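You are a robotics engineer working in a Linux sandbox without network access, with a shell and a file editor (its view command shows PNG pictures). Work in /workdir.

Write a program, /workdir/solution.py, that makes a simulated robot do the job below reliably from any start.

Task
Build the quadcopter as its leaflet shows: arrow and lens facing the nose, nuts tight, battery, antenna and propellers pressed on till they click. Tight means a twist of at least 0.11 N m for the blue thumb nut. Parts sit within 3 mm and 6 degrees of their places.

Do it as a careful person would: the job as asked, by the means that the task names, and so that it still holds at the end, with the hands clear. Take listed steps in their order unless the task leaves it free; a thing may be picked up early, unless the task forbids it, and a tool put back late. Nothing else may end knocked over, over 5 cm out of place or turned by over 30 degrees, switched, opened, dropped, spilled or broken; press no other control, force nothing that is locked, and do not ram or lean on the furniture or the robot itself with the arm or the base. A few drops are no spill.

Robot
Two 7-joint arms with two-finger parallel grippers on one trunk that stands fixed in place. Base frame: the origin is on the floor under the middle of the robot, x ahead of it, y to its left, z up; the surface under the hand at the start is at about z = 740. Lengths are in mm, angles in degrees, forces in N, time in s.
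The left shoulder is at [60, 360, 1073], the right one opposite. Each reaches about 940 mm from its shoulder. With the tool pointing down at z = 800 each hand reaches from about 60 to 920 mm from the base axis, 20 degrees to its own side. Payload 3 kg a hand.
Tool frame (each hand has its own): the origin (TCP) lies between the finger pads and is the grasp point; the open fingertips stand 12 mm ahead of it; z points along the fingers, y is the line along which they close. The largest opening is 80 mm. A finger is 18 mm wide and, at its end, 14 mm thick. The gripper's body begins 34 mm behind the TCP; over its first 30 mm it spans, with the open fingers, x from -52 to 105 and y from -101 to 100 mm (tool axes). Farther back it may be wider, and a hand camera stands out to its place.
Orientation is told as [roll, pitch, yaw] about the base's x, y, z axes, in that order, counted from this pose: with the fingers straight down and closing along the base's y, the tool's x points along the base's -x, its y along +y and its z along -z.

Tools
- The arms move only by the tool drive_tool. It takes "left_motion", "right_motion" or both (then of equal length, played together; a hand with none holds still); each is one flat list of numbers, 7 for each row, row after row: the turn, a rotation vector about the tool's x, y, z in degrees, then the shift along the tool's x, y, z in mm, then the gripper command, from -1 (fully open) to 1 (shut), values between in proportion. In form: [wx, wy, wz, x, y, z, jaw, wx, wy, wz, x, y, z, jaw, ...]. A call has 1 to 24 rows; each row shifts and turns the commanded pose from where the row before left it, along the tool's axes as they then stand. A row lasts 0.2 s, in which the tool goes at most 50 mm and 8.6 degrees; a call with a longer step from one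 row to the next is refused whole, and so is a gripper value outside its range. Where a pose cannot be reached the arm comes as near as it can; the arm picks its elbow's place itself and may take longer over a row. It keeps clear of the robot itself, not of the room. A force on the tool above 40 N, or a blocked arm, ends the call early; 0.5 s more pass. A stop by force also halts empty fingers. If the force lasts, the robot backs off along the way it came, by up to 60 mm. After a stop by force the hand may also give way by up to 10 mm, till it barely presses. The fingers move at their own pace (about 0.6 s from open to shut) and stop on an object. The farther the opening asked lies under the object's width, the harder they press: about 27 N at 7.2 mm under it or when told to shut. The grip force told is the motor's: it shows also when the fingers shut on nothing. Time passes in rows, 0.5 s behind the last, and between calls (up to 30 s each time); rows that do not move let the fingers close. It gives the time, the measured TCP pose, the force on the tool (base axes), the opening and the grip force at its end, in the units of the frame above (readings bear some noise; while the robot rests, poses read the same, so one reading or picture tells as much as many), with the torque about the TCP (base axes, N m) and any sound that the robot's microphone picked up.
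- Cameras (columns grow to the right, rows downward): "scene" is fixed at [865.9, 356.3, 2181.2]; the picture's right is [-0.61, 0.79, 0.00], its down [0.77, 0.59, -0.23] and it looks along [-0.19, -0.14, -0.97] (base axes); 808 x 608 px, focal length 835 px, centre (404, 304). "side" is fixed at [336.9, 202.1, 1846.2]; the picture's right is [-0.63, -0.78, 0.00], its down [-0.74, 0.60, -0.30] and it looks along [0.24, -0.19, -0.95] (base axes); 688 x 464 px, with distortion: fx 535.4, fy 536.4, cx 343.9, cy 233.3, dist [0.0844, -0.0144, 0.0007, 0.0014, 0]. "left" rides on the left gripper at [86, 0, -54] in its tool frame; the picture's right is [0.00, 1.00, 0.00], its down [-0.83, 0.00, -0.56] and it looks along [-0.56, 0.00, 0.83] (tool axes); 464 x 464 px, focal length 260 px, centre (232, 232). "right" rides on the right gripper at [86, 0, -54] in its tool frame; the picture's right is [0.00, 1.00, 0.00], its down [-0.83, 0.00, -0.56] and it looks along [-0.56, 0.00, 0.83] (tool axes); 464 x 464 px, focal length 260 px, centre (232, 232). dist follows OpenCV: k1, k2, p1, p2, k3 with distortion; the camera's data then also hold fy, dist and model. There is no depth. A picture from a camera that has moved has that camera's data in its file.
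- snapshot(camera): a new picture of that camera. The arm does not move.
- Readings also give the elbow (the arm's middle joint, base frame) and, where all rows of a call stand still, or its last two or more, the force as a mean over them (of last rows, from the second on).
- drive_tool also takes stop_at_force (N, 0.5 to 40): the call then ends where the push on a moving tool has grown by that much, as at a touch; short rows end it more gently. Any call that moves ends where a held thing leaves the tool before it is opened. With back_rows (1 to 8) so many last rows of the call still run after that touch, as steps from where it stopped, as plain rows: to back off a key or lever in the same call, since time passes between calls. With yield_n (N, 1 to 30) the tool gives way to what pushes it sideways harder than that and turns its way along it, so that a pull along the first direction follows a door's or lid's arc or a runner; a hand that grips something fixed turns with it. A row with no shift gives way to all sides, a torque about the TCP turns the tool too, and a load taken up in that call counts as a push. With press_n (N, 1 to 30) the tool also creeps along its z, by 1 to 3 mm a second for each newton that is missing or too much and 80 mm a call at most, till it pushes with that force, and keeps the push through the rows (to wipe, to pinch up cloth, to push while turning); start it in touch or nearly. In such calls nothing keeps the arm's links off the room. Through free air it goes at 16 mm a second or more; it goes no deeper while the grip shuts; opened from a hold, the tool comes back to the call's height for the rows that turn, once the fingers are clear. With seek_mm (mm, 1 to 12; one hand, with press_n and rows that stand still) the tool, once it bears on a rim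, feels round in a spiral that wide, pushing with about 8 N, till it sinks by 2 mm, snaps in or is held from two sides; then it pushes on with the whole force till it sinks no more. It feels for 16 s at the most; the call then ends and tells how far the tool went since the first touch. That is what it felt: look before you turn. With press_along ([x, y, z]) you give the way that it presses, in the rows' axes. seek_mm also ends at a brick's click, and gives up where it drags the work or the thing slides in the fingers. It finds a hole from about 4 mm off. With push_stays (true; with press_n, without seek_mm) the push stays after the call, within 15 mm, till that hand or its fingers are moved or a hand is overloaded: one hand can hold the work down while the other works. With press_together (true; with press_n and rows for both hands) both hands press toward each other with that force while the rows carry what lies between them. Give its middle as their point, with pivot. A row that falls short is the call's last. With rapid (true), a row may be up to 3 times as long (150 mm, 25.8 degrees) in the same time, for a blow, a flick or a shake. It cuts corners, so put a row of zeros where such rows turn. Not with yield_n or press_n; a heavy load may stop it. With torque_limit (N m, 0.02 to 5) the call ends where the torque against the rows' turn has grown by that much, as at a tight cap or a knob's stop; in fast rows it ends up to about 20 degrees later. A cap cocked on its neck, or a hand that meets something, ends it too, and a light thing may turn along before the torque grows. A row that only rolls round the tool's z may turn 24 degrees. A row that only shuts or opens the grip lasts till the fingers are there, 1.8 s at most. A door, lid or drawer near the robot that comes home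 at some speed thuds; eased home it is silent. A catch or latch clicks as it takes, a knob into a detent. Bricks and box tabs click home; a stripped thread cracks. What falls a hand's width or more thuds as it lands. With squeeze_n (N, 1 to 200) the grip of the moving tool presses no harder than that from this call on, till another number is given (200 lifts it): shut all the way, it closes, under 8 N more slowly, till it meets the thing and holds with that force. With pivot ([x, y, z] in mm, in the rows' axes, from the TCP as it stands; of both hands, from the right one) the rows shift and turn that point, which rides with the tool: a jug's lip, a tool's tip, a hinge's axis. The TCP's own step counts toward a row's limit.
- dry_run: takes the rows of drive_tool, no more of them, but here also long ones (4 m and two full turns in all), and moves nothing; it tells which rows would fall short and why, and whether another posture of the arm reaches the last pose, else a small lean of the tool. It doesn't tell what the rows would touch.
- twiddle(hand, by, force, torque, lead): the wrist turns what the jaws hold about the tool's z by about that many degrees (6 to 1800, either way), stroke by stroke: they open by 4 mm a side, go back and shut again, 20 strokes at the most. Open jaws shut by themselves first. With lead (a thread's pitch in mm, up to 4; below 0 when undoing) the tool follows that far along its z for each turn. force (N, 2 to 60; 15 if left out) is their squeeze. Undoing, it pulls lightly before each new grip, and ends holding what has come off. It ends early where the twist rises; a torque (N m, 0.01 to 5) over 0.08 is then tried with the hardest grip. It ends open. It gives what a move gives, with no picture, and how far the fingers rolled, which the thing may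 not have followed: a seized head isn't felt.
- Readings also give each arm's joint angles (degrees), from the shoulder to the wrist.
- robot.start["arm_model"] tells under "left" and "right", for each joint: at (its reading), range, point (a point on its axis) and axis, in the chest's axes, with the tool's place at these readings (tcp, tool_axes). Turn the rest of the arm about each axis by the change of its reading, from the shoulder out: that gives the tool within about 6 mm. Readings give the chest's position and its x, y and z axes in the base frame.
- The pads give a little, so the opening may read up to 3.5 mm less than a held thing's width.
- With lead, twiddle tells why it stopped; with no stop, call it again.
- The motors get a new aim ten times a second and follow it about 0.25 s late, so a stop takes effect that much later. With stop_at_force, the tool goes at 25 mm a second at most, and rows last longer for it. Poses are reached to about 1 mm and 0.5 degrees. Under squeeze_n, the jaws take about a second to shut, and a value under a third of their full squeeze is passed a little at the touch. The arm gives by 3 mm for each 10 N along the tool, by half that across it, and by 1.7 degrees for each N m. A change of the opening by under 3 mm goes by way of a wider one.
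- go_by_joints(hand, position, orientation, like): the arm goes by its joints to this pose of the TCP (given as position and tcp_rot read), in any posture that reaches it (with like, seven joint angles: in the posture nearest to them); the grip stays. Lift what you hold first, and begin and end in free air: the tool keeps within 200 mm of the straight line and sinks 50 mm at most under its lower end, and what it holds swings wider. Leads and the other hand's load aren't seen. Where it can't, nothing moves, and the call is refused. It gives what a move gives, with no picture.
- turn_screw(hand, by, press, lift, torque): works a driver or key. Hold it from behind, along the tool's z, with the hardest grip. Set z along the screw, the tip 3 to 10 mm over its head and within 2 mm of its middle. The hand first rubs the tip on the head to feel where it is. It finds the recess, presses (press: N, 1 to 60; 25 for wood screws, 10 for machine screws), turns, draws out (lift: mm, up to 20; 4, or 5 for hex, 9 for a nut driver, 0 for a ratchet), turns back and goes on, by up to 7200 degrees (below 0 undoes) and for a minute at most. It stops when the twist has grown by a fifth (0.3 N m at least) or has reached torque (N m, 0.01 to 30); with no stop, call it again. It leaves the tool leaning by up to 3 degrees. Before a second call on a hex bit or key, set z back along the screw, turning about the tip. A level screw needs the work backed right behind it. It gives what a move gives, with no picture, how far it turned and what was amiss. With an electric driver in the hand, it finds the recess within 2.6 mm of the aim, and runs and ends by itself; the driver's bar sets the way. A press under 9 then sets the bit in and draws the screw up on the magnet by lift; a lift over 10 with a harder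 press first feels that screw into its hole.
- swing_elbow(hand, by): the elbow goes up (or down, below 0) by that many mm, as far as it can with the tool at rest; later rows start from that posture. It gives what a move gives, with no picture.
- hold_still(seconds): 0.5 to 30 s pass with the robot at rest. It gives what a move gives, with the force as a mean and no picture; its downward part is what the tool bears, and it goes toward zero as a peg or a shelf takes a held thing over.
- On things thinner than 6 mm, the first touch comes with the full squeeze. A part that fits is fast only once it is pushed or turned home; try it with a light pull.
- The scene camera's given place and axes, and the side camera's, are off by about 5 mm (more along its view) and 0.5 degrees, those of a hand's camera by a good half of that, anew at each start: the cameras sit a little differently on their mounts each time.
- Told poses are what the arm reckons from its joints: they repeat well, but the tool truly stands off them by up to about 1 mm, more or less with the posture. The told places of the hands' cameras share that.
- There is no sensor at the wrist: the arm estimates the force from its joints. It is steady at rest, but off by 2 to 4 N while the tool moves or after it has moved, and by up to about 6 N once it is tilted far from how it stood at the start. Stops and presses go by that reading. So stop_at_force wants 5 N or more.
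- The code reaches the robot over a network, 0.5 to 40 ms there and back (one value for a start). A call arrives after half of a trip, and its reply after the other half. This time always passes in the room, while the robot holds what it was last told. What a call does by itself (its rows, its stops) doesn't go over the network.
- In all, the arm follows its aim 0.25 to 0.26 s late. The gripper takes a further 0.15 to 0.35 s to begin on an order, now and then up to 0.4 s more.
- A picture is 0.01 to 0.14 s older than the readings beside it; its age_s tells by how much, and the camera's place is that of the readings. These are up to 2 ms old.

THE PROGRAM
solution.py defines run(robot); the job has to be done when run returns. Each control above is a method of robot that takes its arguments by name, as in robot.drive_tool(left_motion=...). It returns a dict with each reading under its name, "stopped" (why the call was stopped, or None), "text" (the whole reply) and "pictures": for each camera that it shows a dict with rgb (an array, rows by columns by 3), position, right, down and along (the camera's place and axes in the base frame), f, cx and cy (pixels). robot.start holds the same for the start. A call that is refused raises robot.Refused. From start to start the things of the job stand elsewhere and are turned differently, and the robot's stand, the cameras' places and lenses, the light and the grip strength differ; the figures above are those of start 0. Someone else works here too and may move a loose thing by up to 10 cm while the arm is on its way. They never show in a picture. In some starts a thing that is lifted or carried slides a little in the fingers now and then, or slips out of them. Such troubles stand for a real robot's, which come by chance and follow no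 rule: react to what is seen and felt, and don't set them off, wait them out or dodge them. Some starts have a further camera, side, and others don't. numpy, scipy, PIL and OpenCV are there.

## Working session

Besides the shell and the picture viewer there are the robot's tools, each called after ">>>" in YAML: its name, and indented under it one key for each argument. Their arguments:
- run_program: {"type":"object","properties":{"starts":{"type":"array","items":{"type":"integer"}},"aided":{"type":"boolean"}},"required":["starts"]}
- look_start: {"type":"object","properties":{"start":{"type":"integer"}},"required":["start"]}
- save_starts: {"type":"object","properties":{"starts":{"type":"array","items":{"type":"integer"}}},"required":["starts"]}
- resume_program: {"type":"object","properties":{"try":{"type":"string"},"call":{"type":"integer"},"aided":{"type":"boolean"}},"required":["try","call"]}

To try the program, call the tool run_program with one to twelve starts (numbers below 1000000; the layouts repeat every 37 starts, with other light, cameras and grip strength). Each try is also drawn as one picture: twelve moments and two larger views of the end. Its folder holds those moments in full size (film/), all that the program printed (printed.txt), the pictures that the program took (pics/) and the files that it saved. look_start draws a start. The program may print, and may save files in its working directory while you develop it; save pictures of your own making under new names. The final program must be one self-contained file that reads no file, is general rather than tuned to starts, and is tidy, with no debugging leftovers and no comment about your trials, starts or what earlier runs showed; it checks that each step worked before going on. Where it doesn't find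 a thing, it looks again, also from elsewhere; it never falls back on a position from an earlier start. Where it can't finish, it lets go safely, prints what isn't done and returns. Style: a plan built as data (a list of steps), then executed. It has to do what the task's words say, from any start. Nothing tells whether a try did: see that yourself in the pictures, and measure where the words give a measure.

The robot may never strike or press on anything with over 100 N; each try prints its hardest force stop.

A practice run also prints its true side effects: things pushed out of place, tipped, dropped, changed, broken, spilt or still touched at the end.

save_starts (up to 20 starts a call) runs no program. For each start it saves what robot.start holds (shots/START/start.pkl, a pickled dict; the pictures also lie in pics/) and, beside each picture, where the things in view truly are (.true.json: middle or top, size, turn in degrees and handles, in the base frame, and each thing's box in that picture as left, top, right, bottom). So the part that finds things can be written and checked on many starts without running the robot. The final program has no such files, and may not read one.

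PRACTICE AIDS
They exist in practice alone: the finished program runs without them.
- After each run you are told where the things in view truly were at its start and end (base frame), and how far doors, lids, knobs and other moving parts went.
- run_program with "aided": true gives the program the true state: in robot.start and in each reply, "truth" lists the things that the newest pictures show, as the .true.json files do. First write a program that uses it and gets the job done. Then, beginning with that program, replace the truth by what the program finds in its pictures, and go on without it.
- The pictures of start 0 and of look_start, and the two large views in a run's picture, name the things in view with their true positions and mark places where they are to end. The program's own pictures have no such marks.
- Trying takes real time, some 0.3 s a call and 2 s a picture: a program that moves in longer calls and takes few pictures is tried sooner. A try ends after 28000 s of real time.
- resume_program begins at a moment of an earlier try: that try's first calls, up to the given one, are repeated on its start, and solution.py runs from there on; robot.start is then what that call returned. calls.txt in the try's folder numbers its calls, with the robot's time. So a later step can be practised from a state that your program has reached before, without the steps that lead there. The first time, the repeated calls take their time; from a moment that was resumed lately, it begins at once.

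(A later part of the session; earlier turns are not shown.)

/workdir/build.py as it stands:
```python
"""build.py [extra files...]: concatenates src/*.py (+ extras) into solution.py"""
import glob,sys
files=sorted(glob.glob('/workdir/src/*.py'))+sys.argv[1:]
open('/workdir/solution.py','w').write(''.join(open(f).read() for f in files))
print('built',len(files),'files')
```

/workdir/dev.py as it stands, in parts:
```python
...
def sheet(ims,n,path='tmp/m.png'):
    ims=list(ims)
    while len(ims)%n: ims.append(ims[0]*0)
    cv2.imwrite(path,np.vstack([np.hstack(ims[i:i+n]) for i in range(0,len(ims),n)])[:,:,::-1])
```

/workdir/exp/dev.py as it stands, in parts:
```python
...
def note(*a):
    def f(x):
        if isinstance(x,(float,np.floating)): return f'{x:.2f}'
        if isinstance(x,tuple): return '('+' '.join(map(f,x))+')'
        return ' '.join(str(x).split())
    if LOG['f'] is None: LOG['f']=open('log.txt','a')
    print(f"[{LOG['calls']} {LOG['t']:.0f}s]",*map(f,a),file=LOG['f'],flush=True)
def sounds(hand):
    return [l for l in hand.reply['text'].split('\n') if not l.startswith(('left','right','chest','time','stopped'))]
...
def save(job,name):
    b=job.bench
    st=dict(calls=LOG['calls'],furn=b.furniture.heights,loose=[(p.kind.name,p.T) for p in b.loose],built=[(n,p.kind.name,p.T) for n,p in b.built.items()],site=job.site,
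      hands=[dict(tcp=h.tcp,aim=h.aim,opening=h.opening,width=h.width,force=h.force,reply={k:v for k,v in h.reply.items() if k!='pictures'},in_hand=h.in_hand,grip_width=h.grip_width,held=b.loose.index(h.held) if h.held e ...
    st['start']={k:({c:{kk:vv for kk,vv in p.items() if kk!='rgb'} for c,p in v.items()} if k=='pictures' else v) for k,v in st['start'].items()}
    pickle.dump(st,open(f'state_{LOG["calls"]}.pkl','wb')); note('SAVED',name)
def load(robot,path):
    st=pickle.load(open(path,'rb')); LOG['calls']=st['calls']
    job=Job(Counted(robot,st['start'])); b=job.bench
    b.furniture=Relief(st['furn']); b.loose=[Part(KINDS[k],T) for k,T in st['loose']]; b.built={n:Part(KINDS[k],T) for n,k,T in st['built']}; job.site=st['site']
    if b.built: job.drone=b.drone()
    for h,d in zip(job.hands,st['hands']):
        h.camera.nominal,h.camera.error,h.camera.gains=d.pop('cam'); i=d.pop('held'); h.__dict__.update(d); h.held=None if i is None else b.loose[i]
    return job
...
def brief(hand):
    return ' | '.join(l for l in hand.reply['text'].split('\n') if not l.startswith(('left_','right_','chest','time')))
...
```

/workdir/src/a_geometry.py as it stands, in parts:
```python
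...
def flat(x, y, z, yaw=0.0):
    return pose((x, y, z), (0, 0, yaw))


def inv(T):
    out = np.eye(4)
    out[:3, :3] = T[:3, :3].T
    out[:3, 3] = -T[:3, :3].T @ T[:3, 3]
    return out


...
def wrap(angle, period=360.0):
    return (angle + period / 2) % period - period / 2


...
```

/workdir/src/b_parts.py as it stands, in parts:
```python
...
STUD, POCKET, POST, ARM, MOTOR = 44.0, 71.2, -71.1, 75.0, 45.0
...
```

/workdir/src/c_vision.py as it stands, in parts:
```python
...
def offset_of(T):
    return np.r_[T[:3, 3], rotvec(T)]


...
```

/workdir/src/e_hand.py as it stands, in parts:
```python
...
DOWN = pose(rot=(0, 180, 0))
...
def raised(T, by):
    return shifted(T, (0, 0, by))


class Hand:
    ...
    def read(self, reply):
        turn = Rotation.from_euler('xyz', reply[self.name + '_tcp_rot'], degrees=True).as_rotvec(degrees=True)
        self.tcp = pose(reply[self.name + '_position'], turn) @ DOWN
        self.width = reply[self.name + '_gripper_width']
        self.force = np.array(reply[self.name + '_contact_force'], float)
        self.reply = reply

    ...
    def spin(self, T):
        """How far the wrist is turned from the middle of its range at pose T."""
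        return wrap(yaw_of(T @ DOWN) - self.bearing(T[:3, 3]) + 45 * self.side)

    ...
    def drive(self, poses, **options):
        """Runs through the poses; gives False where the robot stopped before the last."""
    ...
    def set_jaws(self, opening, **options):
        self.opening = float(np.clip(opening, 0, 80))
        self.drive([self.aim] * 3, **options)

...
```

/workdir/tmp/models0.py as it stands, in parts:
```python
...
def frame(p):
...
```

```bash
cd /workdir; cat >> exp/dev.py <<'E'
def tru(robot,cam,*names):
    r=robot.snapshot(camera=cam); t=r.get('truth') or []
    t=t['things'] if isinstance(t,dict) else t
    return [(x['name'],x.get('centre'),x.get('yaw')) for x in t if any(n in x['name'] for n in names)]
def allowed(hand):
    return [l for l in hand.reply['text'].split('\n') if 'allow' in l]
E
cat > exp/e6.py <<'E'
def run(robot):
    job=load(robot,'/workdir/runs/014_start0/state_295.pkl')
    hand=job.hands[1]; robot=hand.robot; frame=job.bench.built['frame'].T; goal=frame@flat(STUD,0,34.9); nut=hand.held
    note(tru(robot,'right','nut','frame'),hand.spin(hand.tcp),hand.reply['right_joint angles'],allowed(hand))
    hand.aim=hand.tcp
    base=hand.tcp.copy(); s0=hand.spin(base)
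    def at(spin,z): return raised(base@flat(0,0,0,s0-spin),z)
    def roll(a,b,z0,z1,**k):
        n=int(np.ceil(abs(a-b)/20)); return hand.drive([at(a+(b-a)*i/n,z0) for i in list(range(1,n+1))+[n,n]],**k)
    def say(w): note(w,offset_of(inv(goal)@hand.tcp@DOWN)[:3],hand.spin(hand.tcp),hand.width,hand.force,hand.reply['right_wrist_torque'],hand.reply['right_joint angles'][-1],hand.reply['stopped'],brief(hand))
    cur=s0; z=0
    for i in range(10):
        ok=roll(cur,-140,z,z,torque_limit=0.12); say('turn')
        note(tru(robot,'right','nut','frame'))
        if not ok: break
        hand.set_jaws(27); say('open')
        roll(-140,140,z,z); cur=140; say('back')
        z-=0.6; hand.aim=hand.aim; hand.drive([at(140,z)])
        hand.set_jaws(0); say('shut')
    save(job,'x')
E
python build.py exp/dev.py exp/e6.py
```

```text
built 11 files
```

>>> resume_program:
  try: "014_start0"
  call: 295
  aided: true

```text
start 0: the program ran to its end; ended at 505 s after 39 calls; force stops 0; side effects: qd nut1 is still touched; picture: runs/016_start0/film.png
truly, at the start (base frame, mm): carbon frame middle [550.0, 80.0, 766.0], turned -85.0 degrees; red motor arm middle [882.0, 426.0, 760.0], turned -61.0 degrees; silver motor arm middle [611.0, 459.0, 760.0], turned -99.0 degrees; red motor arm middle [519.0, 437.0, 760.0], turned -63.0 degrees; silver motor arm middle [664.0, 279.0, 760.0], turned -180.0 degrees; green power board middle [562.0, 209.0, 748.0], turned 96.0 degrees; blue flight controller middle [753.0, 209.0, 744.0], turned -144.0 degrees; white camera middle [782.0, -195.0, 754.0], turned -84.0 degrees; green canopy middle [767.0, 361.0, 750.0], turned 92.0 degrees; orange propeller middle [561.0, -33.0, 745.0], turned 114.0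 degrees; green propeller middle [681.0, -193.0, 745.0], turned 96.0 degrees; orange propeller middle [405.0, -227.0, 745.0], turned -2.0 degrees; green propeller middle [511.0, -305.0, 745.0], turned -115.0 degrees; blue thumb nut middle [817.0, -276.0, 746.0], turned 93.0 degrees; blue thumb nut middle [571.0, -169.0, 746.0], turned -147.0 degrees; yellow banded battery middle [668.0, -71.0, 753.0], turned 40.0 degrees
truly, at the end (base frame, mm): carbon frame middle [367.0, 67.0, 766.0], turned -71.0 degrees; red motor arm middle [436.0, 36.0, 760.0], turned -25.0 degrees; silver motor arm middle [401.0, 135.0, 760.0], turned 66.0 degrees; red motor arm middle [302.0, 99.0, 760.0], turned 155.0 degrees; silver motor arm middle [336.0, 1.0, 760.0], turned -118.0 degrees; green power board middle [369.0, 68.0, 761.0], turned -71.0 degrees; white camera middle [296.0, 42.0, 759.0], turned -71.0 degrees; green canopy middle [369.0, 68.0, 770.0], turned -71.0 degrees; orange propeller middle [561.0, -33.0, 745.0], turned 114.0 degrees; green propeller middle [681.0, -193.0, 745.0], turned 96.0 degrees; orange propeller middle [405.0, -227.0, 745.0], turned -2.0 degrees; green propeller middle [511.0, -305.0, 745.0], turned -115.0 degrees; blue thumb nut middle [817.0, -276.0, 746.0], turned 93.0 degrees; blue thumb nut middle [328.0, 53.0, 782.0], turned 8.0 degrees; yellow banded battery middle [668.0, -71.0, 753.0], turned 40.0 degrees; red tipped antenna middle [431.0, -76.0, 769.0], turned -100.0 degrees
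```

```bash
cd /workdir && cut -c1-330 runs/016_start0/log.txt
```

```text
[296 0s] [('carbon frame', [367.0, 68.0, 766.0], -70.0), ('blue thumb nut', [817.0, -276.0, 746.0], 93.0), ('blue thumb nut', [328.0, 53.0, 786.0], -118.0)] -1.68 [27.1, 24.8, 26.2, 136.5, -27.2, 23.8, -23.9] ["right joints allow a turn about the tool's z of: [200.0, -210.0]"]
[297 436s] turn [ 0.24 0.4 22.47] -140.07 17.80 [-2.3 1.4 -1.2] [-0.19, -0.19, 0.17] 95.40 None right joints allow a turn about the tool's z of: [70.0, -350.0]
[298 436s] [('carbon frame', [367.0, 67.0, 766.0], -70.0), ('blue thumb nut', [817.0, -276.0, 746.0], 93.0), ('blue thumb nut', [328.0, 53.0, 785.0], 104.0)]
[299 437s] open [ 0.24 0.4 22.47] -140.07 26.60 [-2.3 1.5 -0.2] [-0.22, -0.18, 0.09] 95.40 None right joints allow a turn about the tool's z of: [70.0, -350.0]
[300 441s] back [ 0.03 0.69 22.67] 139.78 26.60 [-2.6 1.4 1.1] [-0.19, -0.27, 0.06] -148.30 None right joints allow a turn about the tool's z of: [350.0, -70.0]
[302 443s] shut [ 0.4 0.55 21.77] 139.74 18.10 [-4.3 1. 1.2] [-0.28, -0.26, 0.04] -148.10 None right joints allow a turn about the tool's z of: [350.0, -70.0]
[303 448s] turn [ 0.83 0.29 21.37] -140.22 18.10 [-2.5 1.3 -0.7] [-0.11, -0.15, 0.07] 95.60 None right joints allow a turn about the tool's z of: [70.0, -350.0]
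[304 448s] [('carbon frame', [367.0, 67.0, 766.0], -71.0), ('blue thumb nut', [817.0, -276.0, 746.0], 93.0), ('blue thumb nut', [327.0, 53.0, 785.0], -176.0)]
[305 449s] open [ 0.74 0.32 22.37] -140.21 27.00 [-2. 1.3 0.1] [-0.17, -0.13, 0.12] 95.60 None right joints allow a turn about the tool's z of: [70.0, -350.0]
[306 453s] back [ 0.79 0.73 22.27] 140.13 27.00 [-2. 0.7 0.3] [-0.18, -0.1, 0.06] -148.40 None right joints allow a turn about the tool's z of: [350.0, -70.0]
[308 455s] shut [ 0.87 0.38 21.57] 140.09 18.10 [-2.8 1.2 0.3] [-0.29, -0.04, 0.08] -148.20 None right joints allow a turn about the tool's z of: [350.0, -70.0]
[309 460s] turn [ 0.13 0.98 20.97] -139.90 18.10 [-0.1 1.1 -2.6] [-0.28, 0.0, 0.03] 95.30 None right joints allow a turn about the tool's z of: [70.0, -350.0]
[310 460s] [('carbon frame', [367.0, 67.0, 766.0], -71.0), ('blue thumb nut', [817.0, -276.0, 746.0], 93.0), ('blue thumb nut', [328.0, 53.0, 784.0], -96.0)]
[311 462s] open [ 0.38 -0.08 21.97] -140.02 27.00 [ 0.4 1.9 -2.3] [-0.31, 0.19, 0.1] 95.40 None right joints allow a turn about the tool's z of: [70.0, -350.0]
[312 466s] back [ 0.11 0.34 21.27] 139.94 27.00 [-2.8 -0.3 -0.5] [-0.15, -0.28, 0.11] -147.90 None right joints allow a turn about the tool's z of: [350.0, -70.0]
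[314 468s] shut [ 0.35 0.14 21.37] 139.80 17.80 [-3.7 0.7 -0.5] [-0.16, -0.29, 0.15] -147.80 None right joints allow a turn about the tool's z of: [350.0, -70.0]
[315 472s] turn [ 0.02 0.7 20.77] -140.02 17.40 [-3.1 1.9 1.7] [-0.14, -0.16, 0.11] 95.10 None right joints allow a turn about the tool's z of: [70.0, -350.0]
[316 472s] [('carbon frame', [368.0, 67.0, 766.0], -70.0), ('blue thumb nut', [817.0, -276.0, 746.0], 93.0), ('blue thumb nut', [328.0, 53.0, 784.0], -16.0)]
[317 473s] open [ 0.02 0.7 20.87] -140.02 27.40 [-2.4 2.2 1.9] [-0.24, -0.22, 0.17] 95.00 None right joints allow a turn about the tool's z of: [70.0, -350.0]
[318 477s] back [ 0.05 0.47 21.27] 140.05 27.40 [-1.1 1. -0.6] [-0.14, -0.01, 0.06] -148.00 None right joints allow a turn about the tool's z of: [350.0, -70.0]
[320 479s] shut [-0.08 0.42 20.07] 140.06 18.10 [ 0.2 0.2 -0.1] [-0.11, -0.07, 0.08] -147.80 None right joints allow a turn about the tool's z of: [350.0, -70.0]
[321 483s] turn [ 0.07 0.26 19.87] -139.97 18.10 [-1.4 -1.7 0.2] [0.01, 0.02, -0.01] 95.30 None right joints allow a turn about the tool's z of: [70.0, -350.0]
[322 483s] [('carbon frame', [368.0, 67.0, 766.0], -71.0), ('blue thumb nut', [817.0, -276.0, 746.0], 93.0), ('blue thumb nut', [328.0, 53.0, 783.0], 64.0)]
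[323 484s] open [ 0.07 0.26 19.87] -139.97 27.00 [-0.3 -1.3 0.4] [-0.03, 0.0, -0.07] 95.20 None right joints allow a turn about the tool's z of: [70.0, -350.0]
[324 488s] back [ 0.33 0.37 20.57] 139.73 27.00 [-1.6 1.6 0. ] [-0.25, -0.17, 0.06] -147.60 None right joints allow a turn about the tool's z of: [350.0, -70.0]
[326 490s] shut [ 0.3 0.6 19.77] 139.75 17.80 [-1.4 1.3 -0.3] [-0.41, -0.04, 0.09] -147.40 None right joints allow a turn about the tool's z of: [350.0, -70.0]
[327 494s] turn [-0.12 0.33 19.38] -140.15 17.80 [-1. 1. 0.5] [-0.11, 0.1, 0.07] 95.30 None right joints allow a turn about the tool's z of: [70.0, -350.0]
[328 494s] [('carbon frame', [368.0, 67.0, 766.0], -71.0), ('blue thumb nut', [817.0, -276.0, 746.0], 93.0), ('blue thumb nut', [328.0, 53.0, 782.0], 145.0)]
[329 496s] open [-0.12 0.33 19.38] -140.15 27.00 [-0.8 0.9 0.4] [-0.16, 0.0, 0.03] 95.30 None right joints allow a turn about the tool's z of: [70.0, -350.0]
[330 499s] back [ 0.07 0.25 20.27] 139.83 27.00 [-1. 0.1 -0.1] [-0.21, -0.1, 0.17] -147.50 None right joints allow a turn about the tool's z of: [350.0, -70.0]
[332 501s] shut [ 0.16 0.22 19.17] 139.72 17.80 [-0.4 0. 0.6] [-0.08, -0.11, 0.02] -147.40 None right joints allow a turn about the tool's z of: [350.0, -70.0]
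[333 505s] turn [ 0.18 0. 18.97] 3.60 17.80 [-1.3 -0.4 -2.1] [0.05, -0.09, -0.07] -27.40 stopped in row 8 (right hand): the torque grew by the amount asked; the commanded pose is now the measured one right joints allow a turn about the tool's z of: [210.0, -200.0] | stopped in row 8 (right hand): the torque grew by the amount as
[334 505s] [('carbon frame', [367.0, 67.0, 766.0], -71.0), ('blue thumb nut', [817.0, -276.0, 746.0], 93.0), ('blue thumb nut', [328.0, 53.0, 782.0], 8.0)]
[334 505s] SAVED x
```

```bash
cd /workdir; cat > exp/e6.py <<'E'
def run(robot):
    job=load(robot,'/workdir/runs/016_start0/state_334.pkl')
    hand=job.hands[1]; robot=hand.robot; frame=job.bench.built['frame'].T; goal=frame@flat(STUD,0,34.9); nut=hand.held
    base=hand.tcp.copy(); s0=hand.spin(base)
    def at(spin,z=0): return raised(base@flat(0,0,0,s0-spin),z)
    def say(w): note(w,offset_of(inv(goal)@hand.tcp@DOWN)[:3],hand.spin(hand.tcp),hand.width,hand.force,hand.reply['right_wrist_torque'],hand.reply['stopped'],[l for l in sounds(hand) if 'allow' not in l],[(t[1],t[2]) for t in tru(robot,'right','nut','frame') if t[1][0]<500])
    for a in range(1,13):
        hand.drive([at(s0-12*a+d) for d in (8,4,0,0)]); say('turn')
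        if hand.reply['right_wrist_torque'][2]>0.35: break
    save(job,'x')
E
python build.py exp/dev.py exp/e6.py
```

```text
built 11 files
```

>>> resume_program:
  try: "016_start0"
  call: 334
  aided: true

```text
start 0: the program ran to its end; ended at 521 s after 24 calls; force stops 0; side effects: qd nut1 is still touched; picture: runs/017_start0/film.png
truly, at the start (base frame, mm): carbon frame middle [550.0, 80.0, 766.0], turned -85.0 degrees; red motor arm middle [882.0, 426.0, 760.0], turned -61.0 degrees; silver motor arm middle [611.0, 459.0, 760.0], turned -99.0 degrees; red motor arm middle [519.0, 437.0, 760.0], turned -63.0 degrees; silver motor arm middle [664.0, 279.0, 760.0], turned -180.0 degrees; green power board middle [562.0, 209.0, 748.0], turned 96.0 degrees; blue flight controller middle [753.0, 209.0, 744.0], turned -144.0 degrees; white camera middle [782.0, -195.0, 754.0], turned -84.0 degrees; green canopy middle [767.0, 361.0, 750.0], turned 92.0 degrees; orange propeller middle [561.0, -33.0, 745.0], turned 114.0 degrees; green propeller middle [681.0, -193.0, 745.0], turned 96.0 degrees; orange propeller middle [405.0, -227.0, 745.0], turned -2.0 degrees; green propeller middle [511.0, -305.0, 745.0], turned -115.0 degrees; blue thumb nut middle [817.0, -276.0, 746.0], turned 93.0 degrees; blue thumb nut middle [571.0, -169.0, 746.0], turned -147.0 degrees; yellow banded battery middle [668.0, -71.0, 753.0], turned 40.0 degrees
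truly, at the end (base frame, mm): carbon frame middle [367.0, 67.0, 766.0], turned -71.0 degrees; red motor arm middle [436.0, 36.0, 760.0], turned -25.0 degrees; silver motor arm middle [401.0, 135.0, 760.0], turned 66.0 degrees; red motor arm middle [302.0, 99.0, 760.0], turned 155.0 degrees; silver motor arm middle [336.0, 1.0, 760.0], turned -118.0 degrees; green power board middle [369.0, 68.0, 761.0], turned -71.0 degrees; white camera middle [296.0, 42.0, 759.0], turned -71.0 degrees; green canopy middle [369.0, 68.0, 770.0], turned -71.0 degrees; orange propeller middle [561.0, -33.0, 745.0], turned 114.0 degrees; green propeller middle [681.0, -193.0, 745.0], turned 96.0 degrees; orange propeller middle [405.0, -227.0, 745.0], turned -2.0 degrees; green propeller middle [511.0, -305.0, 745.0], turned -115.0 degrees; blue thumb nut middle [817.0, -276.0, 746.0], turned 93.0 degrees; blue thumb nut middle [328.0, 53.0, 782.0], turned -136.0 degrees; yellow banded battery middle [668.0, -71.0, 753.0], turned 40.0 degrees; red tipped antenna middle [431.0, -76.0, 769.0], turned -100.0 degrees
```

```bash
cd /workdir && cut -c1-330 runs/017_start0/log.txt
```

```text
[336 507s] turn [ 0.12 0.13 19.07] -8.78 17.80 [-3.3 1.2 -1.5] [-0.3, -0.3, 0.1] None [] [([367.0, 67.0, 766.0], -71.0), ([328.0, 53.0, 782.0], -4.0)]
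[338 508s] turn [ 0.12 0.13 18.97] -20.78 17.80 [-0.3 0.1 -1.2] [-0.16, 0.03, 0.05] None [] [([367.0, 67.0, 766.0], -71.0), ([328.0, 53.0, 782.0], -16.0)]
[340 509s] turn [ 0.03 0.17 18.98] -32.47 17.80 [-2.2 0.3 -1. ] [-0.29, -0.19, 0.08] None [] [([367.0, 67.0, 766.0], -71.0), ([328.0, 53.0, 782.0], -28.0)]
[342 511s] turn [ 0.03 0.17 18.98] -44.77 17.80 [-1.1 2.4 0. ] [-0.45, 0.03, 0.04] None [] [([367.0, 67.0, 766.0], -71.0), ([328.0, 53.0, 782.0], -40.0)]
[344 512s] turn [ 0.03 0.17 18.88] -56.57 17.80 [1. 0. 1.7] [-0.22, 0.13, 0.02] None [] [([367.0, 67.0, 766.0], -71.0), ([328.0, 53.0, 782.0], -52.0)]
[346 513s] turn [ 0.06 0.26 18.88] -68.77 17.80 [-0.3 -0.2 0.7] [-0.11, -0.01, 0.07] None [] [([367.0, 67.0, 766.0], -71.0), ([328.0, 53.0, 782.0], -64.0)]
[348 514s] turn [-0.03 0.3 18.88] -80.46 17.80 [-1.3 3.2 1.2] [-0.5, 0.01, 0.11] None [] [([367.0, 67.0, 766.0], -71.0), ([328.0, 53.0, 782.0], -76.0)]
[350 516s] turn [ 0.01 0.39 18.88] -92.65 17.80 [-3.4 2.3 -0.3] [-0.2, -0.27, 0.09] None [] [([367.0, 67.0, 766.0], -71.0), ([328.0, 53.0, 782.0], -88.0)]
[352 517s] turn [ 0.06 0.26 18.78] -104.47 17.80 [-1.3 2.8 -2.6] [-0.46, -0.1, 0.05] None [] [([367.0, 67.0, 766.0], -71.0), ([328.0, 53.0, 782.0], -100.0)]
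[354 518s] turn [ 0. 0.39 18.78] -116.65 17.80 [-3.8 1.5 -1.5] [-0.26, -0.29, 0.07] None [] [([367.0, 67.0, 766.0], -71.0), ([328.0, 53.0, 782.0], -112.0)]
[356 520s] turn [ 0.1 0.36 18.78] -128.66 17.80 [-4. 0.6 0.1] [-0.29, -0.31, -0.02] None [] [([367.0, 67.0, 766.0], -71.0), ([328.0, 53.0, 782.0], -124.0)]
[358 521s] turn [ 0.1 0.36 18.68] -140.46 17.80 [-2.1 0.4 0. ] [-0.11, -0.13, -0.02] None [] [([367.0, 67.0, 766.0], -71.0), ([328.0, 53.0, 782.0], -136.0)]
[358 521s] SAVED x
```

```bash
cd /workdir && cat > exp/e6.py <<'E'
def run(robot):
    job=load(robot,'/workdir/runs/017_start0/state_358.pkl')
    hand=job.hands[1]; robot=hand.robot; frame=job.bench.built['frame'].T; goal=frame@flat(STUD,0,34.9); nut=hand.held
    base=hand.aim.copy(); s0=hand.spin(base)
    def at(spin,z=0): return raised(base@flat(0,0,0,s0-spin),z)
    def say(w):
        t=[(t[1],t[2]) for t in tru(robot,'right','nut','frame') if t[1][0]<500]
        note(w,offset_of(inv(goal)@hand.tcp@DOWN)[:3],hand.spin(hand.tcp),hand.width,hand.force,hand.reply['right_wrist_torque'],hand.reply['stopped'],[l for l in sounds(hand) if 'allow' not in l],t)
        return t
    for stroke in range(3):
        hand.set_jaws(27); hand.drive([at(a) for a in list(range(-120,141,20))+[140]]); hand.set_jaws(0); say('shut')
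        for a in range(120,-141,-20):
            hand.drive([at(a+d) for d in (10,0,0)]); t=say('turn')
            if hand.reply['right_wrist_torque'][2]>0.35 or (t and t[0][0][2]==766 and abs(t[0][1]+71)>12): save(job,'x'); return
    save(job,'x')
E
python build.py exp/dev.py exp/e6.py
```

```text
built 11 files
```

>>> resume_program:
  try: "017_start0"
  call: 358
  aided: true

```text
start 0: the program ran to its end; ended at 588 s after 96 calls; force stops 0; side effects: qd nut1 is still touched; picture: runs/018_start0/film.png
truly, at the start (base frame, mm): carbon frame middle [550.0, 80.0, 766.0], turned -85.0 degrees; red motor arm middle [882.0, 426.0, 760.0], turned -61.0 degrees; silver motor arm middle [611.0, 459.0, 760.0], turned -99.0 degrees; red motor arm middle [519.0, 437.0, 760.0], turned -63.0 degrees; silver motor arm middle [664.0, 279.0, 760.0], turned -180.0 degrees; green power board middle [562.0, 209.0, 748.0], turned 96.0 degrees; blue flight controller middle [753.0, 209.0, 744.0], turned -144.0 degrees; white camera middle [782.0, -195.0, 754.0], turned -84.0 degrees; green canopy middle [767.0, 361.0, 750.0], turned 92.0 degrees; orange propeller middle [561.0, -33.0, 745.0], turned 114.0 degrees; green propeller middle [681.0, -193.0, 745.0], turned 96.0 degrees; orange propeller middle [405.0, -227.0, 745.0], turned -2.0 degrees; green propeller middle [511.0, -305.0, 745.0], turned -115.0 degrees; blue thumb nut middle [817.0, -276.0, 746.0], turned 93.0 degrees; blue thumb nut middle [571.0, -169.0, 746.0], turned -147.0 degrees; yellow banded battery middle [668.0, -71.0, 753.0], turned 40.0 degrees
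truly, at the end (base frame, mm): carbon frame middle [369.0, 66.0, 766.0], turned -73.0 degrees; red motor arm middle [437.0, 34.0, 761.0], turned -25.0 degrees; silver motor arm middle [404.0, 133.0, 761.0], turned 65.0 degrees; red motor arm middle [304.0, 100.0, 761.0], turned 155.0 degrees; silver motor arm middle [335.0, 1.0, 761.0], turned -119.0 degrees; green power board middle [371.0, 67.0, 763.0], turned -72.0 degrees; white camera middle [296.0, 43.0, 760.0], turned -73.0 degrees; green canopy middle [370.0, 66.0, 772.0], turned -72.0 degrees; orange propeller middle [561.0, -33.0, 745.0], turned 114.0 degrees; green propeller middle [681.0, -193.0, 745.0], turned 96.0 degrees; orange propeller middle [405.0, -227.0, 745.0], turned -2.0 degrees; green propeller middle [511.0, -305.0, 745.0], turned -115.0 degrees; blue thumb nut middle [817.0, -276.0, 746.0], turned 93.0 degrees; blue thumb nut middle [329.0, 53.0, 780.0], turned -158.0 degrees; yellow banded battery middle [668.0, -71.0, 753.0], turned 40.0 degrees; red tipped antenna middle [431.0, -76.0, 769.0], turned -100.0 degrees
```

```bash
cd /workdir && cut -c1-330 runs/018_start0/log.txt
```

```text
[362 528s] shut [-0.2 -0.17 19.17] 139.81 17.40 [-1.5 1.4 0.9] [-0.29, 0.03, 0.08] None [] [([367.0, 67.0, 766.0], -71.0), ([328.0, 53.0, 782.0], -136.0)]
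[364 530s] turn [-0.23 0.05 19.18] 119.73 17.40 [-1.7 0.6 0.1] [-0.16, -0.06, -0.05] None [] [([367.0, 67.0, 766.0], -71.0), ([328.0, 53.0, 782.0], -156.0)]
[366 531s] turn [-0.29 0.18 19.08] 99.65 17.40 [-1.9 1.2 -0.3] [-0.27, -0.12, 0.06] None [] [([367.0, 67.0, 766.0], -71.0), ([328.0, 53.0, 782.0], -176.0)]
[368 532s] turn [-0.25 0.27 19.08] 79.56 17.40 [-1.8 -0.7 0.4] [-0.2, -0.13, -0.09] None [] [([367.0, 67.0, 766.0], -71.0), ([328.0, 53.0, 782.0], 164.0)]
[370 533s] turn [-0.25 0.27 18.98] 60.06 17.40 [-1.1 -0.4 -2. ] [-0.09, -0.08, 0.18] None [] [([367.0, 67.0, 766.0], -71.0), ([328.0, 53.0, 781.0], 144.0)]
[372 534s] turn [-0.03 0.3 18.98] 39.84 17.40 [-2.4 -0.9 0.3] [-0.08, -0.14, 0.02] None [] [([367.0, 67.0, 766.0], -71.0), ([328.0, 53.0, 781.0], 124.0)]
[374 535s] turn [ 0.1 0.35 18.88] 19.84 17.40 [ 0.8 1.4 -1.6] [-0.39, 0.1, 0.25] None [] [([367.0, 67.0, 766.0], -71.0), ([328.0, 53.0, 781.0], 104.0)]
[376 536s] turn [ 0.32 0.38 18.88] -0.37 17.40 [-0.4 2.2 1.7] [-0.39, -0.07, 0.06] None [] [([367.0, 67.0, 766.0], -71.0), ([328.0, 53.0, 781.0], 84.0)]
[378 537s] turn [ 0.38 0.25 18.78] -20.09 17.40 [-2.8 2.6 -1.3] [-0.39, -0.33, -0.06] None [] [([367.0, 67.0, 766.0], -71.0), ([328.0, 53.0, 781.0], 64.0)]
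[380 538s] turn [ 0.22 0.1 18.78] -40.09 17.40 [-0.9 0.2 -1.2] [-0.25, 0.02, 0.03] None [] [([368.0, 67.0, 766.0], -71.0), ([328.0, 54.0, 781.0], 44.0)]
[382 540s] turn [ 0.27 -0.03 18.67] -60.11 17.40 [-0.8 -0.2 0.1] [-0.19, -0.08, 0.06] None [] [([368.0, 67.0, 766.0], -71.0), ([328.0, 54.0, 781.0], 24.0)]
[384 541s] turn [ 0.27 -0.03 18.67] -80.21 17.40 [-1.5 0.3 -0.3] [-0.18, -0.12, 0.02] None [] [([368.0, 67.0, 766.0], -71.0), ([328.0, 54.0, 781.0], 4.0)]
[386 542s] turn [ 0.22 0.1 18.58] -100.29 17.40 [-1.6 0. -1. ] [-0.07, -0.09, -0.14] None [] [([368.0, 67.0, 766.0], -71.0), ([328.0, 53.0, 781.0], -16.0)]
[388 543s] turn [ 0.27 -0.03 18.57] -120.11 17.40 [-1.6 2.4 1.6] [-0.47, -0.26, 0.08] None [] [([368.0, 67.0, 766.0], -71.0), ([328.0, 53.0, 781.0], -36.0)]
[390 544s] turn [ 0.15 -0.09 18.48] -140.11 17.40 [-1.4 1.8 -1.6] [-0.23, 0.03, 0.05] None [] [([368.0, 67.0, 766.0], -71.0), ([328.0, 53.0, 781.0], -56.0)]
[394 551s] shut [-0.16 0.24 19.08] 139.74 17.40 [-1.1 2.6 0.2] [-0.38, -0.01, 0.03] None [] [([368.0, 67.0, 766.0], -71.0), ([328.0, 53.0, 781.0], -56.0)]
[396 552s] turn [-0.25 0.27 19.08] 119.55 17.40 [-2.7 3.2 -0.3] [-0.53, -0.36, 0.0] None [] [([368.0, 67.0, 766.0], -71.0), ([328.0, 53.0, 781.0], -76.0)]
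[398 553s] turn [-0.25 0.27 19.08] 99.96 17.40 [-1.1 2.3 -0.7] [-0.35, -0.03, 0.1] None [] [([368.0, 67.0, 766.0], -71.0), ([328.0, 53.0, 781.0], -96.0)]
[400 554s] turn [-0.16 0.24 18.98] 79.65 17.40 [-2.3 2.1 0.8] [-0.34, -0.19, 0.06] None [] [([368.0, 67.0, 766.0], -71.0), ([328.0, 53.0, 781.0], -116.0)]
[402 555s] turn [-0.19 0.14 18.98] 59.64 17.40 [-2.5 2.7 0.2] [-0.34, -0.08, 0.08] None [] [([368.0, 67.0, 766.0], -71.0), ([328.0, 54.0, 781.0], -136.0)]
[404 556s] turn [-0.1 0.11 18.98] 39.83 17.40 [-2.3 1.9 1. ] [-0.18, -0.29, -0.04] None [] [([368.0, 67.0, 766.0], -71.0), ([328.0, 54.0, 781.0], -156.0)]
[406 557s] turn [-0.1 0.11 18.88] 19.93 17.40 [-1.3 1. -0.9] [-0.23, -0.04, 0.01] None [] [([368.0, 67.0, 766.0], -71.0), ([328.0, 54.0, 781.0], -176.0)]
[408 558s] turn [-0.1 0.11 18.78] -0.07 17.40 [-2. -0.7 0.3] [-0.11, -0.18, -0.03] None [] [([368.0, 67.0, 766.0], -71.0), ([328.0, 54.0, 781.0], 164.0)]
[410 560s] turn [-0.03 0.3 18.98] -20.46 17.40 [-1. 0.5 -0.6] [-0.17, -0.08, 0.18] None [] [([368.0, 67.0, 766.0], -71.0), ([328.0, 54.0, 781.0], 144.0)]
[412 561s] turn [-0.03 0.3 18.98] -40.26 17.40 [-1.9 1.5 -0.6] [-0.25, -0.18, 0.08] None [] [([368.0, 67.0, 766.0], -71.0), ([328.0, 54.0, 781.0], 124.0)]
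[414 562s] turn [-0.03 0.3 18.88] -60.06 17.40 [-0.8 1.7 -0.2] [-0.32, 0.03, -0.04] None [] [([368.0, 67.0, 766.0], -71.0), ([328.0, 54.0, 781.0], 104.0)]
[416 563s] turn [-0.03 0.3 18.88] -80.06 17.40 [-1.3 -0.6 0.6] [-0.03, 0.0, 0.01] None [] [([368.0, 67.0, 766.0], -71.0), ([328.0, 54.0, 781.0], 84.0)]
[418 564s] turn [-0.12 0.33 18.78] -100.25 17.40 [-1.3 -0.7 0.8] [0.03, -0.14, 0.02] None [] [([368.0, 67.0, 766.0], -71.0), ([328.0, 54.0, 781.0], 64.0)]
[420 565s] turn [-0.12 0.33 18.78] -120.05 17.40 [-1.7 1.1 0.2] [-0.39, -0.18, 0.09] None [] [([368.0, 67.0, 766.0], -71.0), ([328.0, 54.0, 781.0], 45.0)]
[422 566s] turn [-0.03 0.3 18.68] -140.06 17.40 [-3.7 -0.3 -0.8] [-0.11, -0.34, 0.13] None [] [([368.0, 67.0, 766.0], -71.0), ([328.0, 54.0, 781.0], 25.0)]
[426 573s] shut [-0.22 0.36 19.28] 139.66 17.80 [-1.4 2.7 -0.4] [-0.33, -0.1, -0.04] None [] [([368.0, 67.0, 766.0], -71.0), ([328.0, 54.0, 781.0], 25.0)]
[428 574s] turn [-0.31 0.4 19.18] 119.97 17.80 [-1.6 1.9 0.4] [-0.21, -0.07, 0.07] None [] [([368.0, 67.0, 766.0], -71.0), ([328.0, 54.0, 780.0], 5.0)]
[430 575s] turn [-0.25 0.27 19.18] 99.66 17.80 [-3.5 1.4 1.8] [-0.27, -0.31, 0.19] None [] [([368.0, 67.0, 766.0], -71.0), ([328.0, 54.0, 780.0], -15.0)]
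[432 576s] turn [-0.31 0.4 19.08] 79.87 17.80 [-2.2 1.3 1.2] [-0.28, -0.28, 0.09] None [] [([368.0, 67.0, 766.0], -71.0), ([328.0, 54.0, 780.0], -34.0)]
[434 577s] turn [-0.5 0.47 19.08] 59.79 17.80 [-2. -0.6 0. ] [-0.06, -0.15, 0.11] None [] [([368.0, 67.0, 766.0], -71.0), ([328.0, 54.0, 780.0], -51.0)]
[436 578s] turn [-0.43 0.66 19.08] 40.10 17.80 [-1.5 0.1 0.6] [-0.09, -0.07, 0.01] None [] [([368.0, 67.0, 766.0], -71.0), ([328.0, 54.0, 780.0], -70.0)]
[438 579s] turn [-0.3 0.72 18.98] 20.00 17.80 [-0.5 1.1 0.9] [-0.18, 0.07, 0.1] None [] [([368.0, 67.0, 766.0], -71.0), ([328.0, 54.0, 780.0], -88.0)]
[440 580s] turn [ 0.02 0.7 18.98] -0.02 17.40 [-1.6 0.8 -0.6] [-0.13, 0.09, 0.15] None [] [([368.0, 67.0, 766.0], -71.0), ([328.0, 54.0, 780.0], -104.0)]
[442 582s] turn [ 0.17 0.54 18.88] -20.15 17.80 [-1.6 1.1 0.3] [-0.34, -0.03, 0.13] None [] [([367.0, 67.0, 766.0], -71.0), ([328.0, 54.0, 780.0], -111.0)]
[444 583s] turn [ 0.19 0.32 18.88] -40.07 17.80 [-1.1 2.3 -0.8] [-0.29, -0.11, 0.14] None [] [([368.0, 67.0, 766.0], -72.0), ([328.0, 54.0, 780.0], -127.0)]
[446 584s] turn [ 0.22 0.1 18.78] -59.99 17.80 [-0.6 0.6 0.4] [-0.21, 0.24, 0.23] None [] [([368.0, 67.0, 766.0], -72.0), ([328.0, 54.0, 780.0], -139.0)]
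[448 585s] turn [ 0.15 -0.09 18.87] -80.11 17.40 [-2.3 1.3 -1.1] [-0.2, -0.11, 0.11] None [] [([368.0, 67.0, 766.0], -72.0), ([328.0, 54.0, 780.0], -139.0)]
[450 586s] turn [-0.37 0.53 18.88] -100.01 17.80 [-2.5 2.4 -2.6] [-0.25, -0.14, 0.06] None [] [([369.0, 66.0, 766.0], -72.0), ([329.0, 53.0, 780.0], -145.0)]
[452 587s] turn [-0.35 0.31 18.78] -120.13 17.80 [-0.8 2.6 -1.8] [-0.36, -0.1, 0.18] None [] [([369.0, 66.0, 766.0], -73.0), ([329.0, 53.0, 780.0], -158.0)]
[454 588s] turn [-0.51 0.15 18.88] -140.14 17.80 [-0.4 2.2 2.2] [-0.3, 0.11, 0.19] None [] [([369.0, 66.0, 766.0], -73.0), ([329.0, 53.0, 780.0], -158.0)]
[454 588s] SAVED x
```

```bash
cd /workdir; ls runs/018_start0/pics | grep png | tail -20 | tr '\n' ' '; ls runs/018_start0/film; python - <<'E'
import glob,cv2,numpy as np
fs=sorted(glob.glob('/workdir/runs/018_start0/pics/*_right.png'))
ims=[cv2.resize(cv2.imread(f)[150:440,60:400],None,fx=1.4,fy=1.4) for f in (fs[-37],fs[-22],fs[-7],fs[-35],fs[-20],fs[-5],fs[-31],fs[-16],fs[-1])]
cv2.imwrite('/workdir/tmp/sheet.png',np.vstack([np.hstack(ims[i:i+3]) for i in (0,3,6)]))
E
```

```text
462_right.png 464_right.png 466_right.png 468_right.png 470_right.png 474_right.png 476_right.png 478_right.png 480_right.png 482_right.png 484_right.png 486_right.png 488_right.png 490_right.png 492_right.png 494_right.png 496_right.png 498_right.png 500_right.png 502_right.png 00_505s.png
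01_505s.png
02_532s.png
03_532s.png
04_532s.png
05_532s.png
06_561s.png
07_561s.png
08_561s.png
09_561s.png
10_588s.png
11_588s.png
```

View /workdir/tmp/sheet.png

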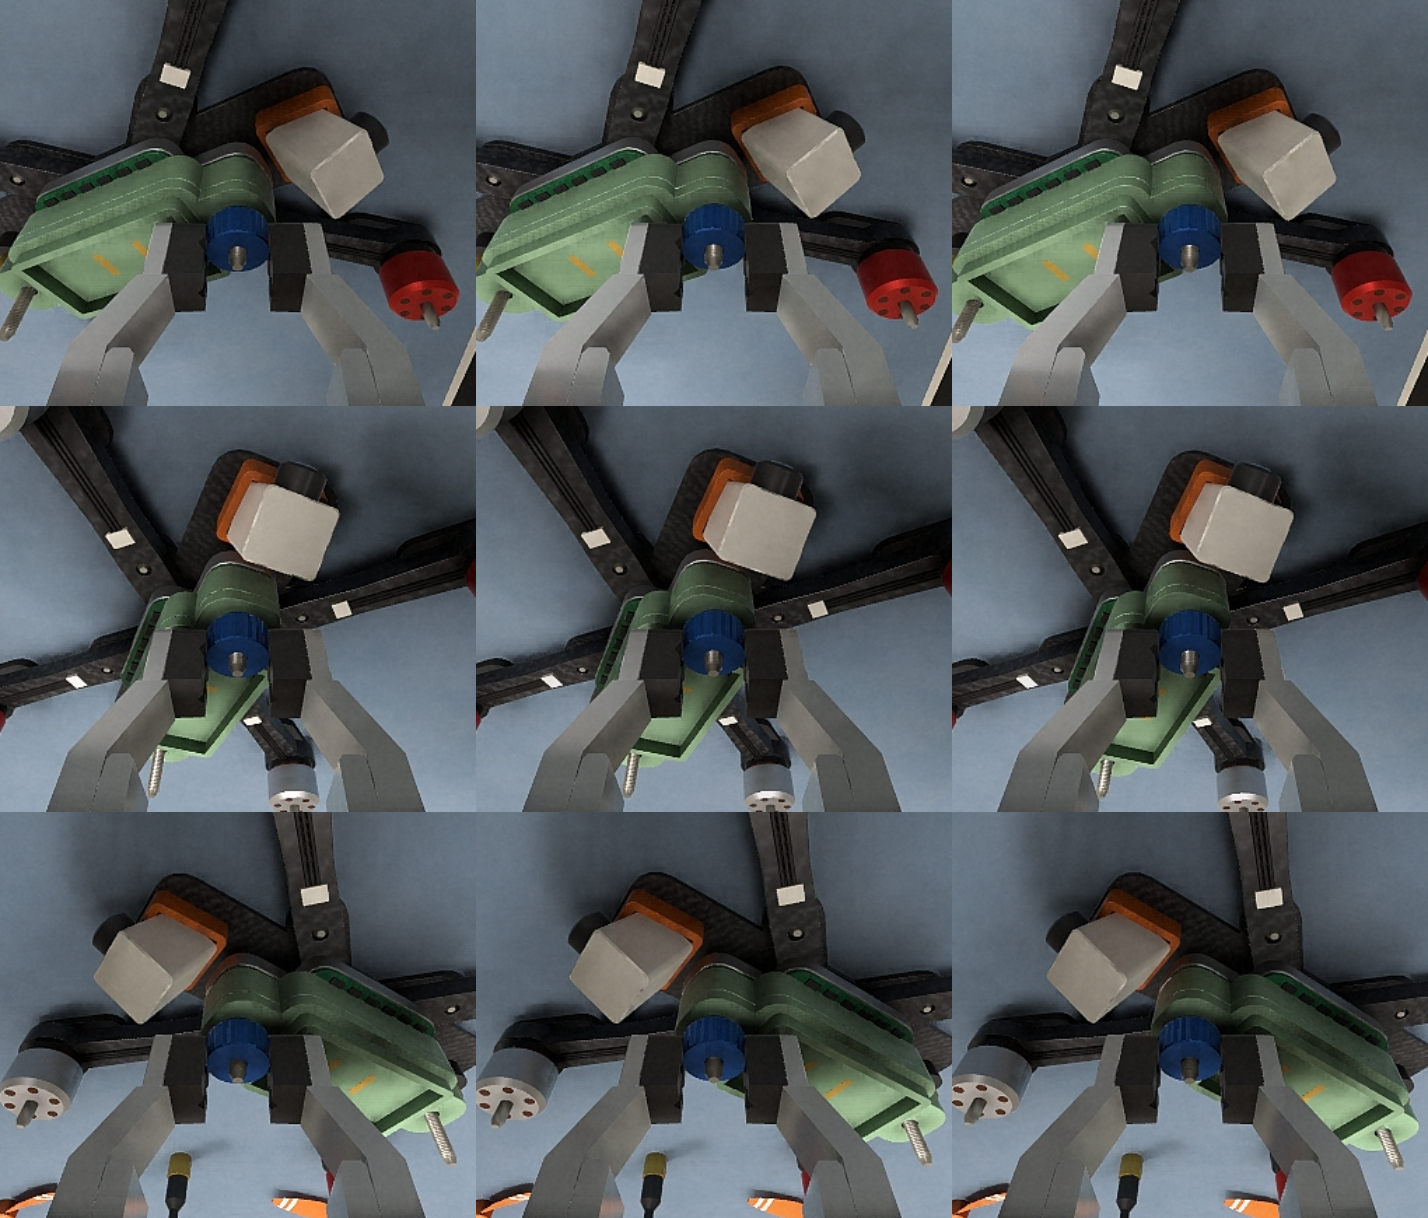

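```bash
cd /workdir; cat > exp/e6.py <<'E'
def run(robot):
    job=load(robot,'/workdir/runs/018_start0/state_454.pkl')
    hand=job.hands[1]; robot=hand.robot; frame=job.bench.built['frame'].T; goal=frame@flat(STUD,0,34.9); nut=hand.held
    base=hand.aim.copy(); s0=hand.spin(base)
    def at(spin,z=0): return raised(base@flat(0,0,0,s0-spin),z)
    def tr(): return [(t[1],t[2]) for t in tru(robot,'right','nut','frame','canopy') if t[1][0]<500]
    note(hand.reply['right_gripper_force'])
    def sweep(w,z=0,n=14,d=10,a0=140):
        out=[]
        for a in range(n):
            hand.drive([at(a0-d*(a+1),z)]); out.append(hand.reply['right_wrist_torque'][2])
        note(w,np.array(out),np.mean(out),hand.width,hand.reply['right_gripper_force'],hand.force,tr(),sounds(hand))
    hand.set_jaws(27); hand.drive([at(a) for a in list(range(-120,141,20))+[140]]); sweep('open')
    hand.drive([at(a) for a in list(range(20,141,20))+[140]]); hand.set_jaws(0); sweep('shut')
    hand.set_jaws(27); hand.drive([at(a) for a in list(range(20,141,20))+[140]]); hand.set_jaws(0,squeeze_n=200); sweep('shut200')
    hand.read(robot.twiddle(hand='right',by=240,lead=0.8,torque=0.16,force=60)); note(brief(hand),hand.reply['right_wrist_torque'],tr())
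    hand.read(robot.twiddle(hand='right',by=240,lead=0.8,torque=0.16,force=60)); note(brief(hand),hand.reply['right_wrist_torque'],tr())
E
python build.py exp/dev.py exp/e6.py
```

```text
built 11 files
```

>>> resume_program:
  try: "018_start0"
  call: 454
  aided: true

```text
start 0: the program ran to its end; ended at 676 s after 56 calls; force stops 0; side effects: none; picture: runs/019_start0/film.png
truly, at the start (base frame, mm): carbon frame middle [550.0, 80.0, 766.0], turned -85.0 degrees; red motor arm middle [882.0, 426.0, 760.0], turned -61.0 degrees; silver motor arm middle [611.0, 459.0, 760.0], turned -99.0 degrees; red motor arm middle [519.0, 437.0, 760.0], turned -63.0 degrees; silver motor arm middle [664.0, 279.0, 760.0], turned -180.0 degrees; green power board middle [562.0, 209.0, 748.0], turned 96.0 degrees; blue flight controller middle [753.0, 209.0, 744.0], turned -144.0 degrees; white camera middle [782.0, -195.0, 754.0], turned -84.0 degrees; green canopy middle [767.0, 361.0, 750.0], turned 92.0 degrees; orange propeller middle [561.0, -33.0, 745.0], turned 114.0 degrees; green propeller middle [681.0, -193.0, 745.0], turned 96.0 degrees; orange propeller middle [405.0, -227.0, 745.0], turned -2.0 degrees; green propeller middle [511.0, -305.0, 745.0], turned -115.0 degrees; blue thumb nut middle [817.0, -276.0, 746.0], turned 93.0 degrees; blue thumb nut middle [571.0, -169.0, 746.0], turned -147.0 degrees; yellow banded battery middle [668.0, -71.0, 753.0], turned 40.0 degrees
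truly, at the end (base frame, mm): carbon frame middle [369.0, 64.0, 766.0], turned -77.0 degrees; red motor arm middle [435.0, 26.0, 761.0], turned -31.0 degrees; silver motor arm middle [410.0, 128.0, 761.0], turned 59.0 degrees; red motor arm middle [308.0, 103.0, 761.0], turned 150.0 degrees; silver motor arm middle [332.0, 2.0, 761.0], turned -122.0 degrees; green power board middle [371.0, 65.0, 763.0], turned -77.0 degrees; white camera middle [295.0, 47.0, 760.0], turned -77.0 degrees; green canopy middle [371.0, 65.0, 772.0], turned -77.0 degrees; orange propeller middle [561.0, -33.0, 745.0], turned 114.0 degrees; green propeller middle [681.0, -193.0, 745.0], turned 96.0 degrees; orange propeller middle [405.0, -227.0, 745.0], turned -2.0 degrees; green propeller middle [511.0, -305.0, 745.0], turned -115.0 degrees; blue thumb nut middle [817.0, -276.0, 746.0], turned 93.0 degrees; blue thumb nut middle [328.0, 55.0, 780.0], turned 156.0 degrees; yellow banded battery middle [668.0, -71.0, 753.0], turned 40.0 degrees; red tipped antenna middle [431.0, -76.0, 769.0], turned -100.0 degrees
```

```bash
cd /workdir && cut -c1-630 runs/019_start0/log.txt
```

```text
[454 0s] 26.80
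[471 604s] open [ 0.03 0.04 0.13 0.13 0.07 0.16 0.08 -0.01 0.06 0.11 0. 0.14 0.06 0.15] 0.08 26.60 0.10 [-1. 1.8 -0.8] [([369.0, 66.0, 766.0], -73.0), ([370.0, 66.0, 772.0], -72.0), ([329.0, 53.0, 780.0], -158.0)] []
[488 618s] shut [0.16 0.09 0.23 0.17 0.12 0.13 0.26 0.04 0.3 0.16 0.25 0.08 0.2 0.22] 0.17 17.80 26.90 [-1.7 1.2 -1.4] [([368.0, 66.0, 766.0], -73.0), ([370.0, 66.0, 772.0], -73.0), ([328.0, 54.0, 780.0], -176.0)] []
[506 633s] shut200 [0.16 0.2 0.13 0.18 0.1 0.35 0.06 0.13 0.09 0.08 0.06 0.16 0.05 0.22] 0.14 17.40 27.20 [-1.5 0.1 1.3] [([369.0, 63.0, 766.0], -76.0), ([370.0, 64.0, 772.0], -76.0), ([328.0, 53.0, 780.0], 172.0)] []
[508 663s] fingers rolled: 194.0 | strokes: 4 | stopped: the twist at the wrist rose to the torque asked for [-0.2, -0.11, 0.09] [([369.0, 64.0, 766.0], -77.0), ([371.0, 65.0, 772.0], -77.0), ([328.0, 55.0, 780.0], 159.0)]
[510 676s] fingers rolled: 2.0 | strokes: 2 | stopped: the twist at the wrist rose to the torque asked for [-0.21, -0.11, -0.01] [([369.0, 64.0, 766.0], -77.0), ([371.0, 65.0, 772.0], -77.0), ([328.0, 55.0, 780.0], 156.0)]
```

```bash
cd /workdir; cat > exp/e6.py <<'E'
def run(robot):
    job=load(robot,'/workdir/runs/018_start0/state_454.pkl')
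    hand=job.hands[1]; robot=hand.robot; frame=job.bench.built['frame'].T; goal=frame@flat(STUD,0,34.9); nut=hand.held
    base=hand.aim.copy(); s0=hand.spin(base)
    def at(spin,z=0): return raised(base@flat(0,0,0,s0-spin),z)
    def tr(): return [(t[1],t[2]) for t in tru(robot,'right','nut','frame','canopy') if t[1][0]<500]
    def sweep(w,z=0,n=14,d=10,a0=140):
        out=[]
        for a in range(n):
            hand.drive([at(a0-d*(a+1),z)]); out.append(hand.reply['right_wrist_torque'][2])
        note(w,np.array(out),np.mean(out),hand.width,hand.reply['right_gripper_force'],hand.force,offset_of(inv(goal)@hand.tcp@DOWN),tr(),sounds(hand))
    def to(a,z):
        s=hand.spin(hand.aim); n=int(abs(a-s)/20)+1
        hand.drive([at(s+(a-s)*(i+1)/n,0.5) for i in range(n)]+[at(a,z)]*2)
    a=hand.spin(goal@DOWN); a=min((wrap(a),wrap(a+180)),key=abs); note('free sector',a)
    for z in (-1.3,-3,-5.5):
        for rep in range(2):
            hand.set_jaws(25); hand.drive([raised(hand.aim,3)]); to(a+(25 if z>-2 else 9),z); hand.set_jaws(0); sweep(f'z{z}',z,10 if z>-2 else 6,5 if z>-2 else 3,a+(25 if z>-2 else 9))
E
python build.py exp/dev.py exp/e6.py
```

```text
built 11 files
```

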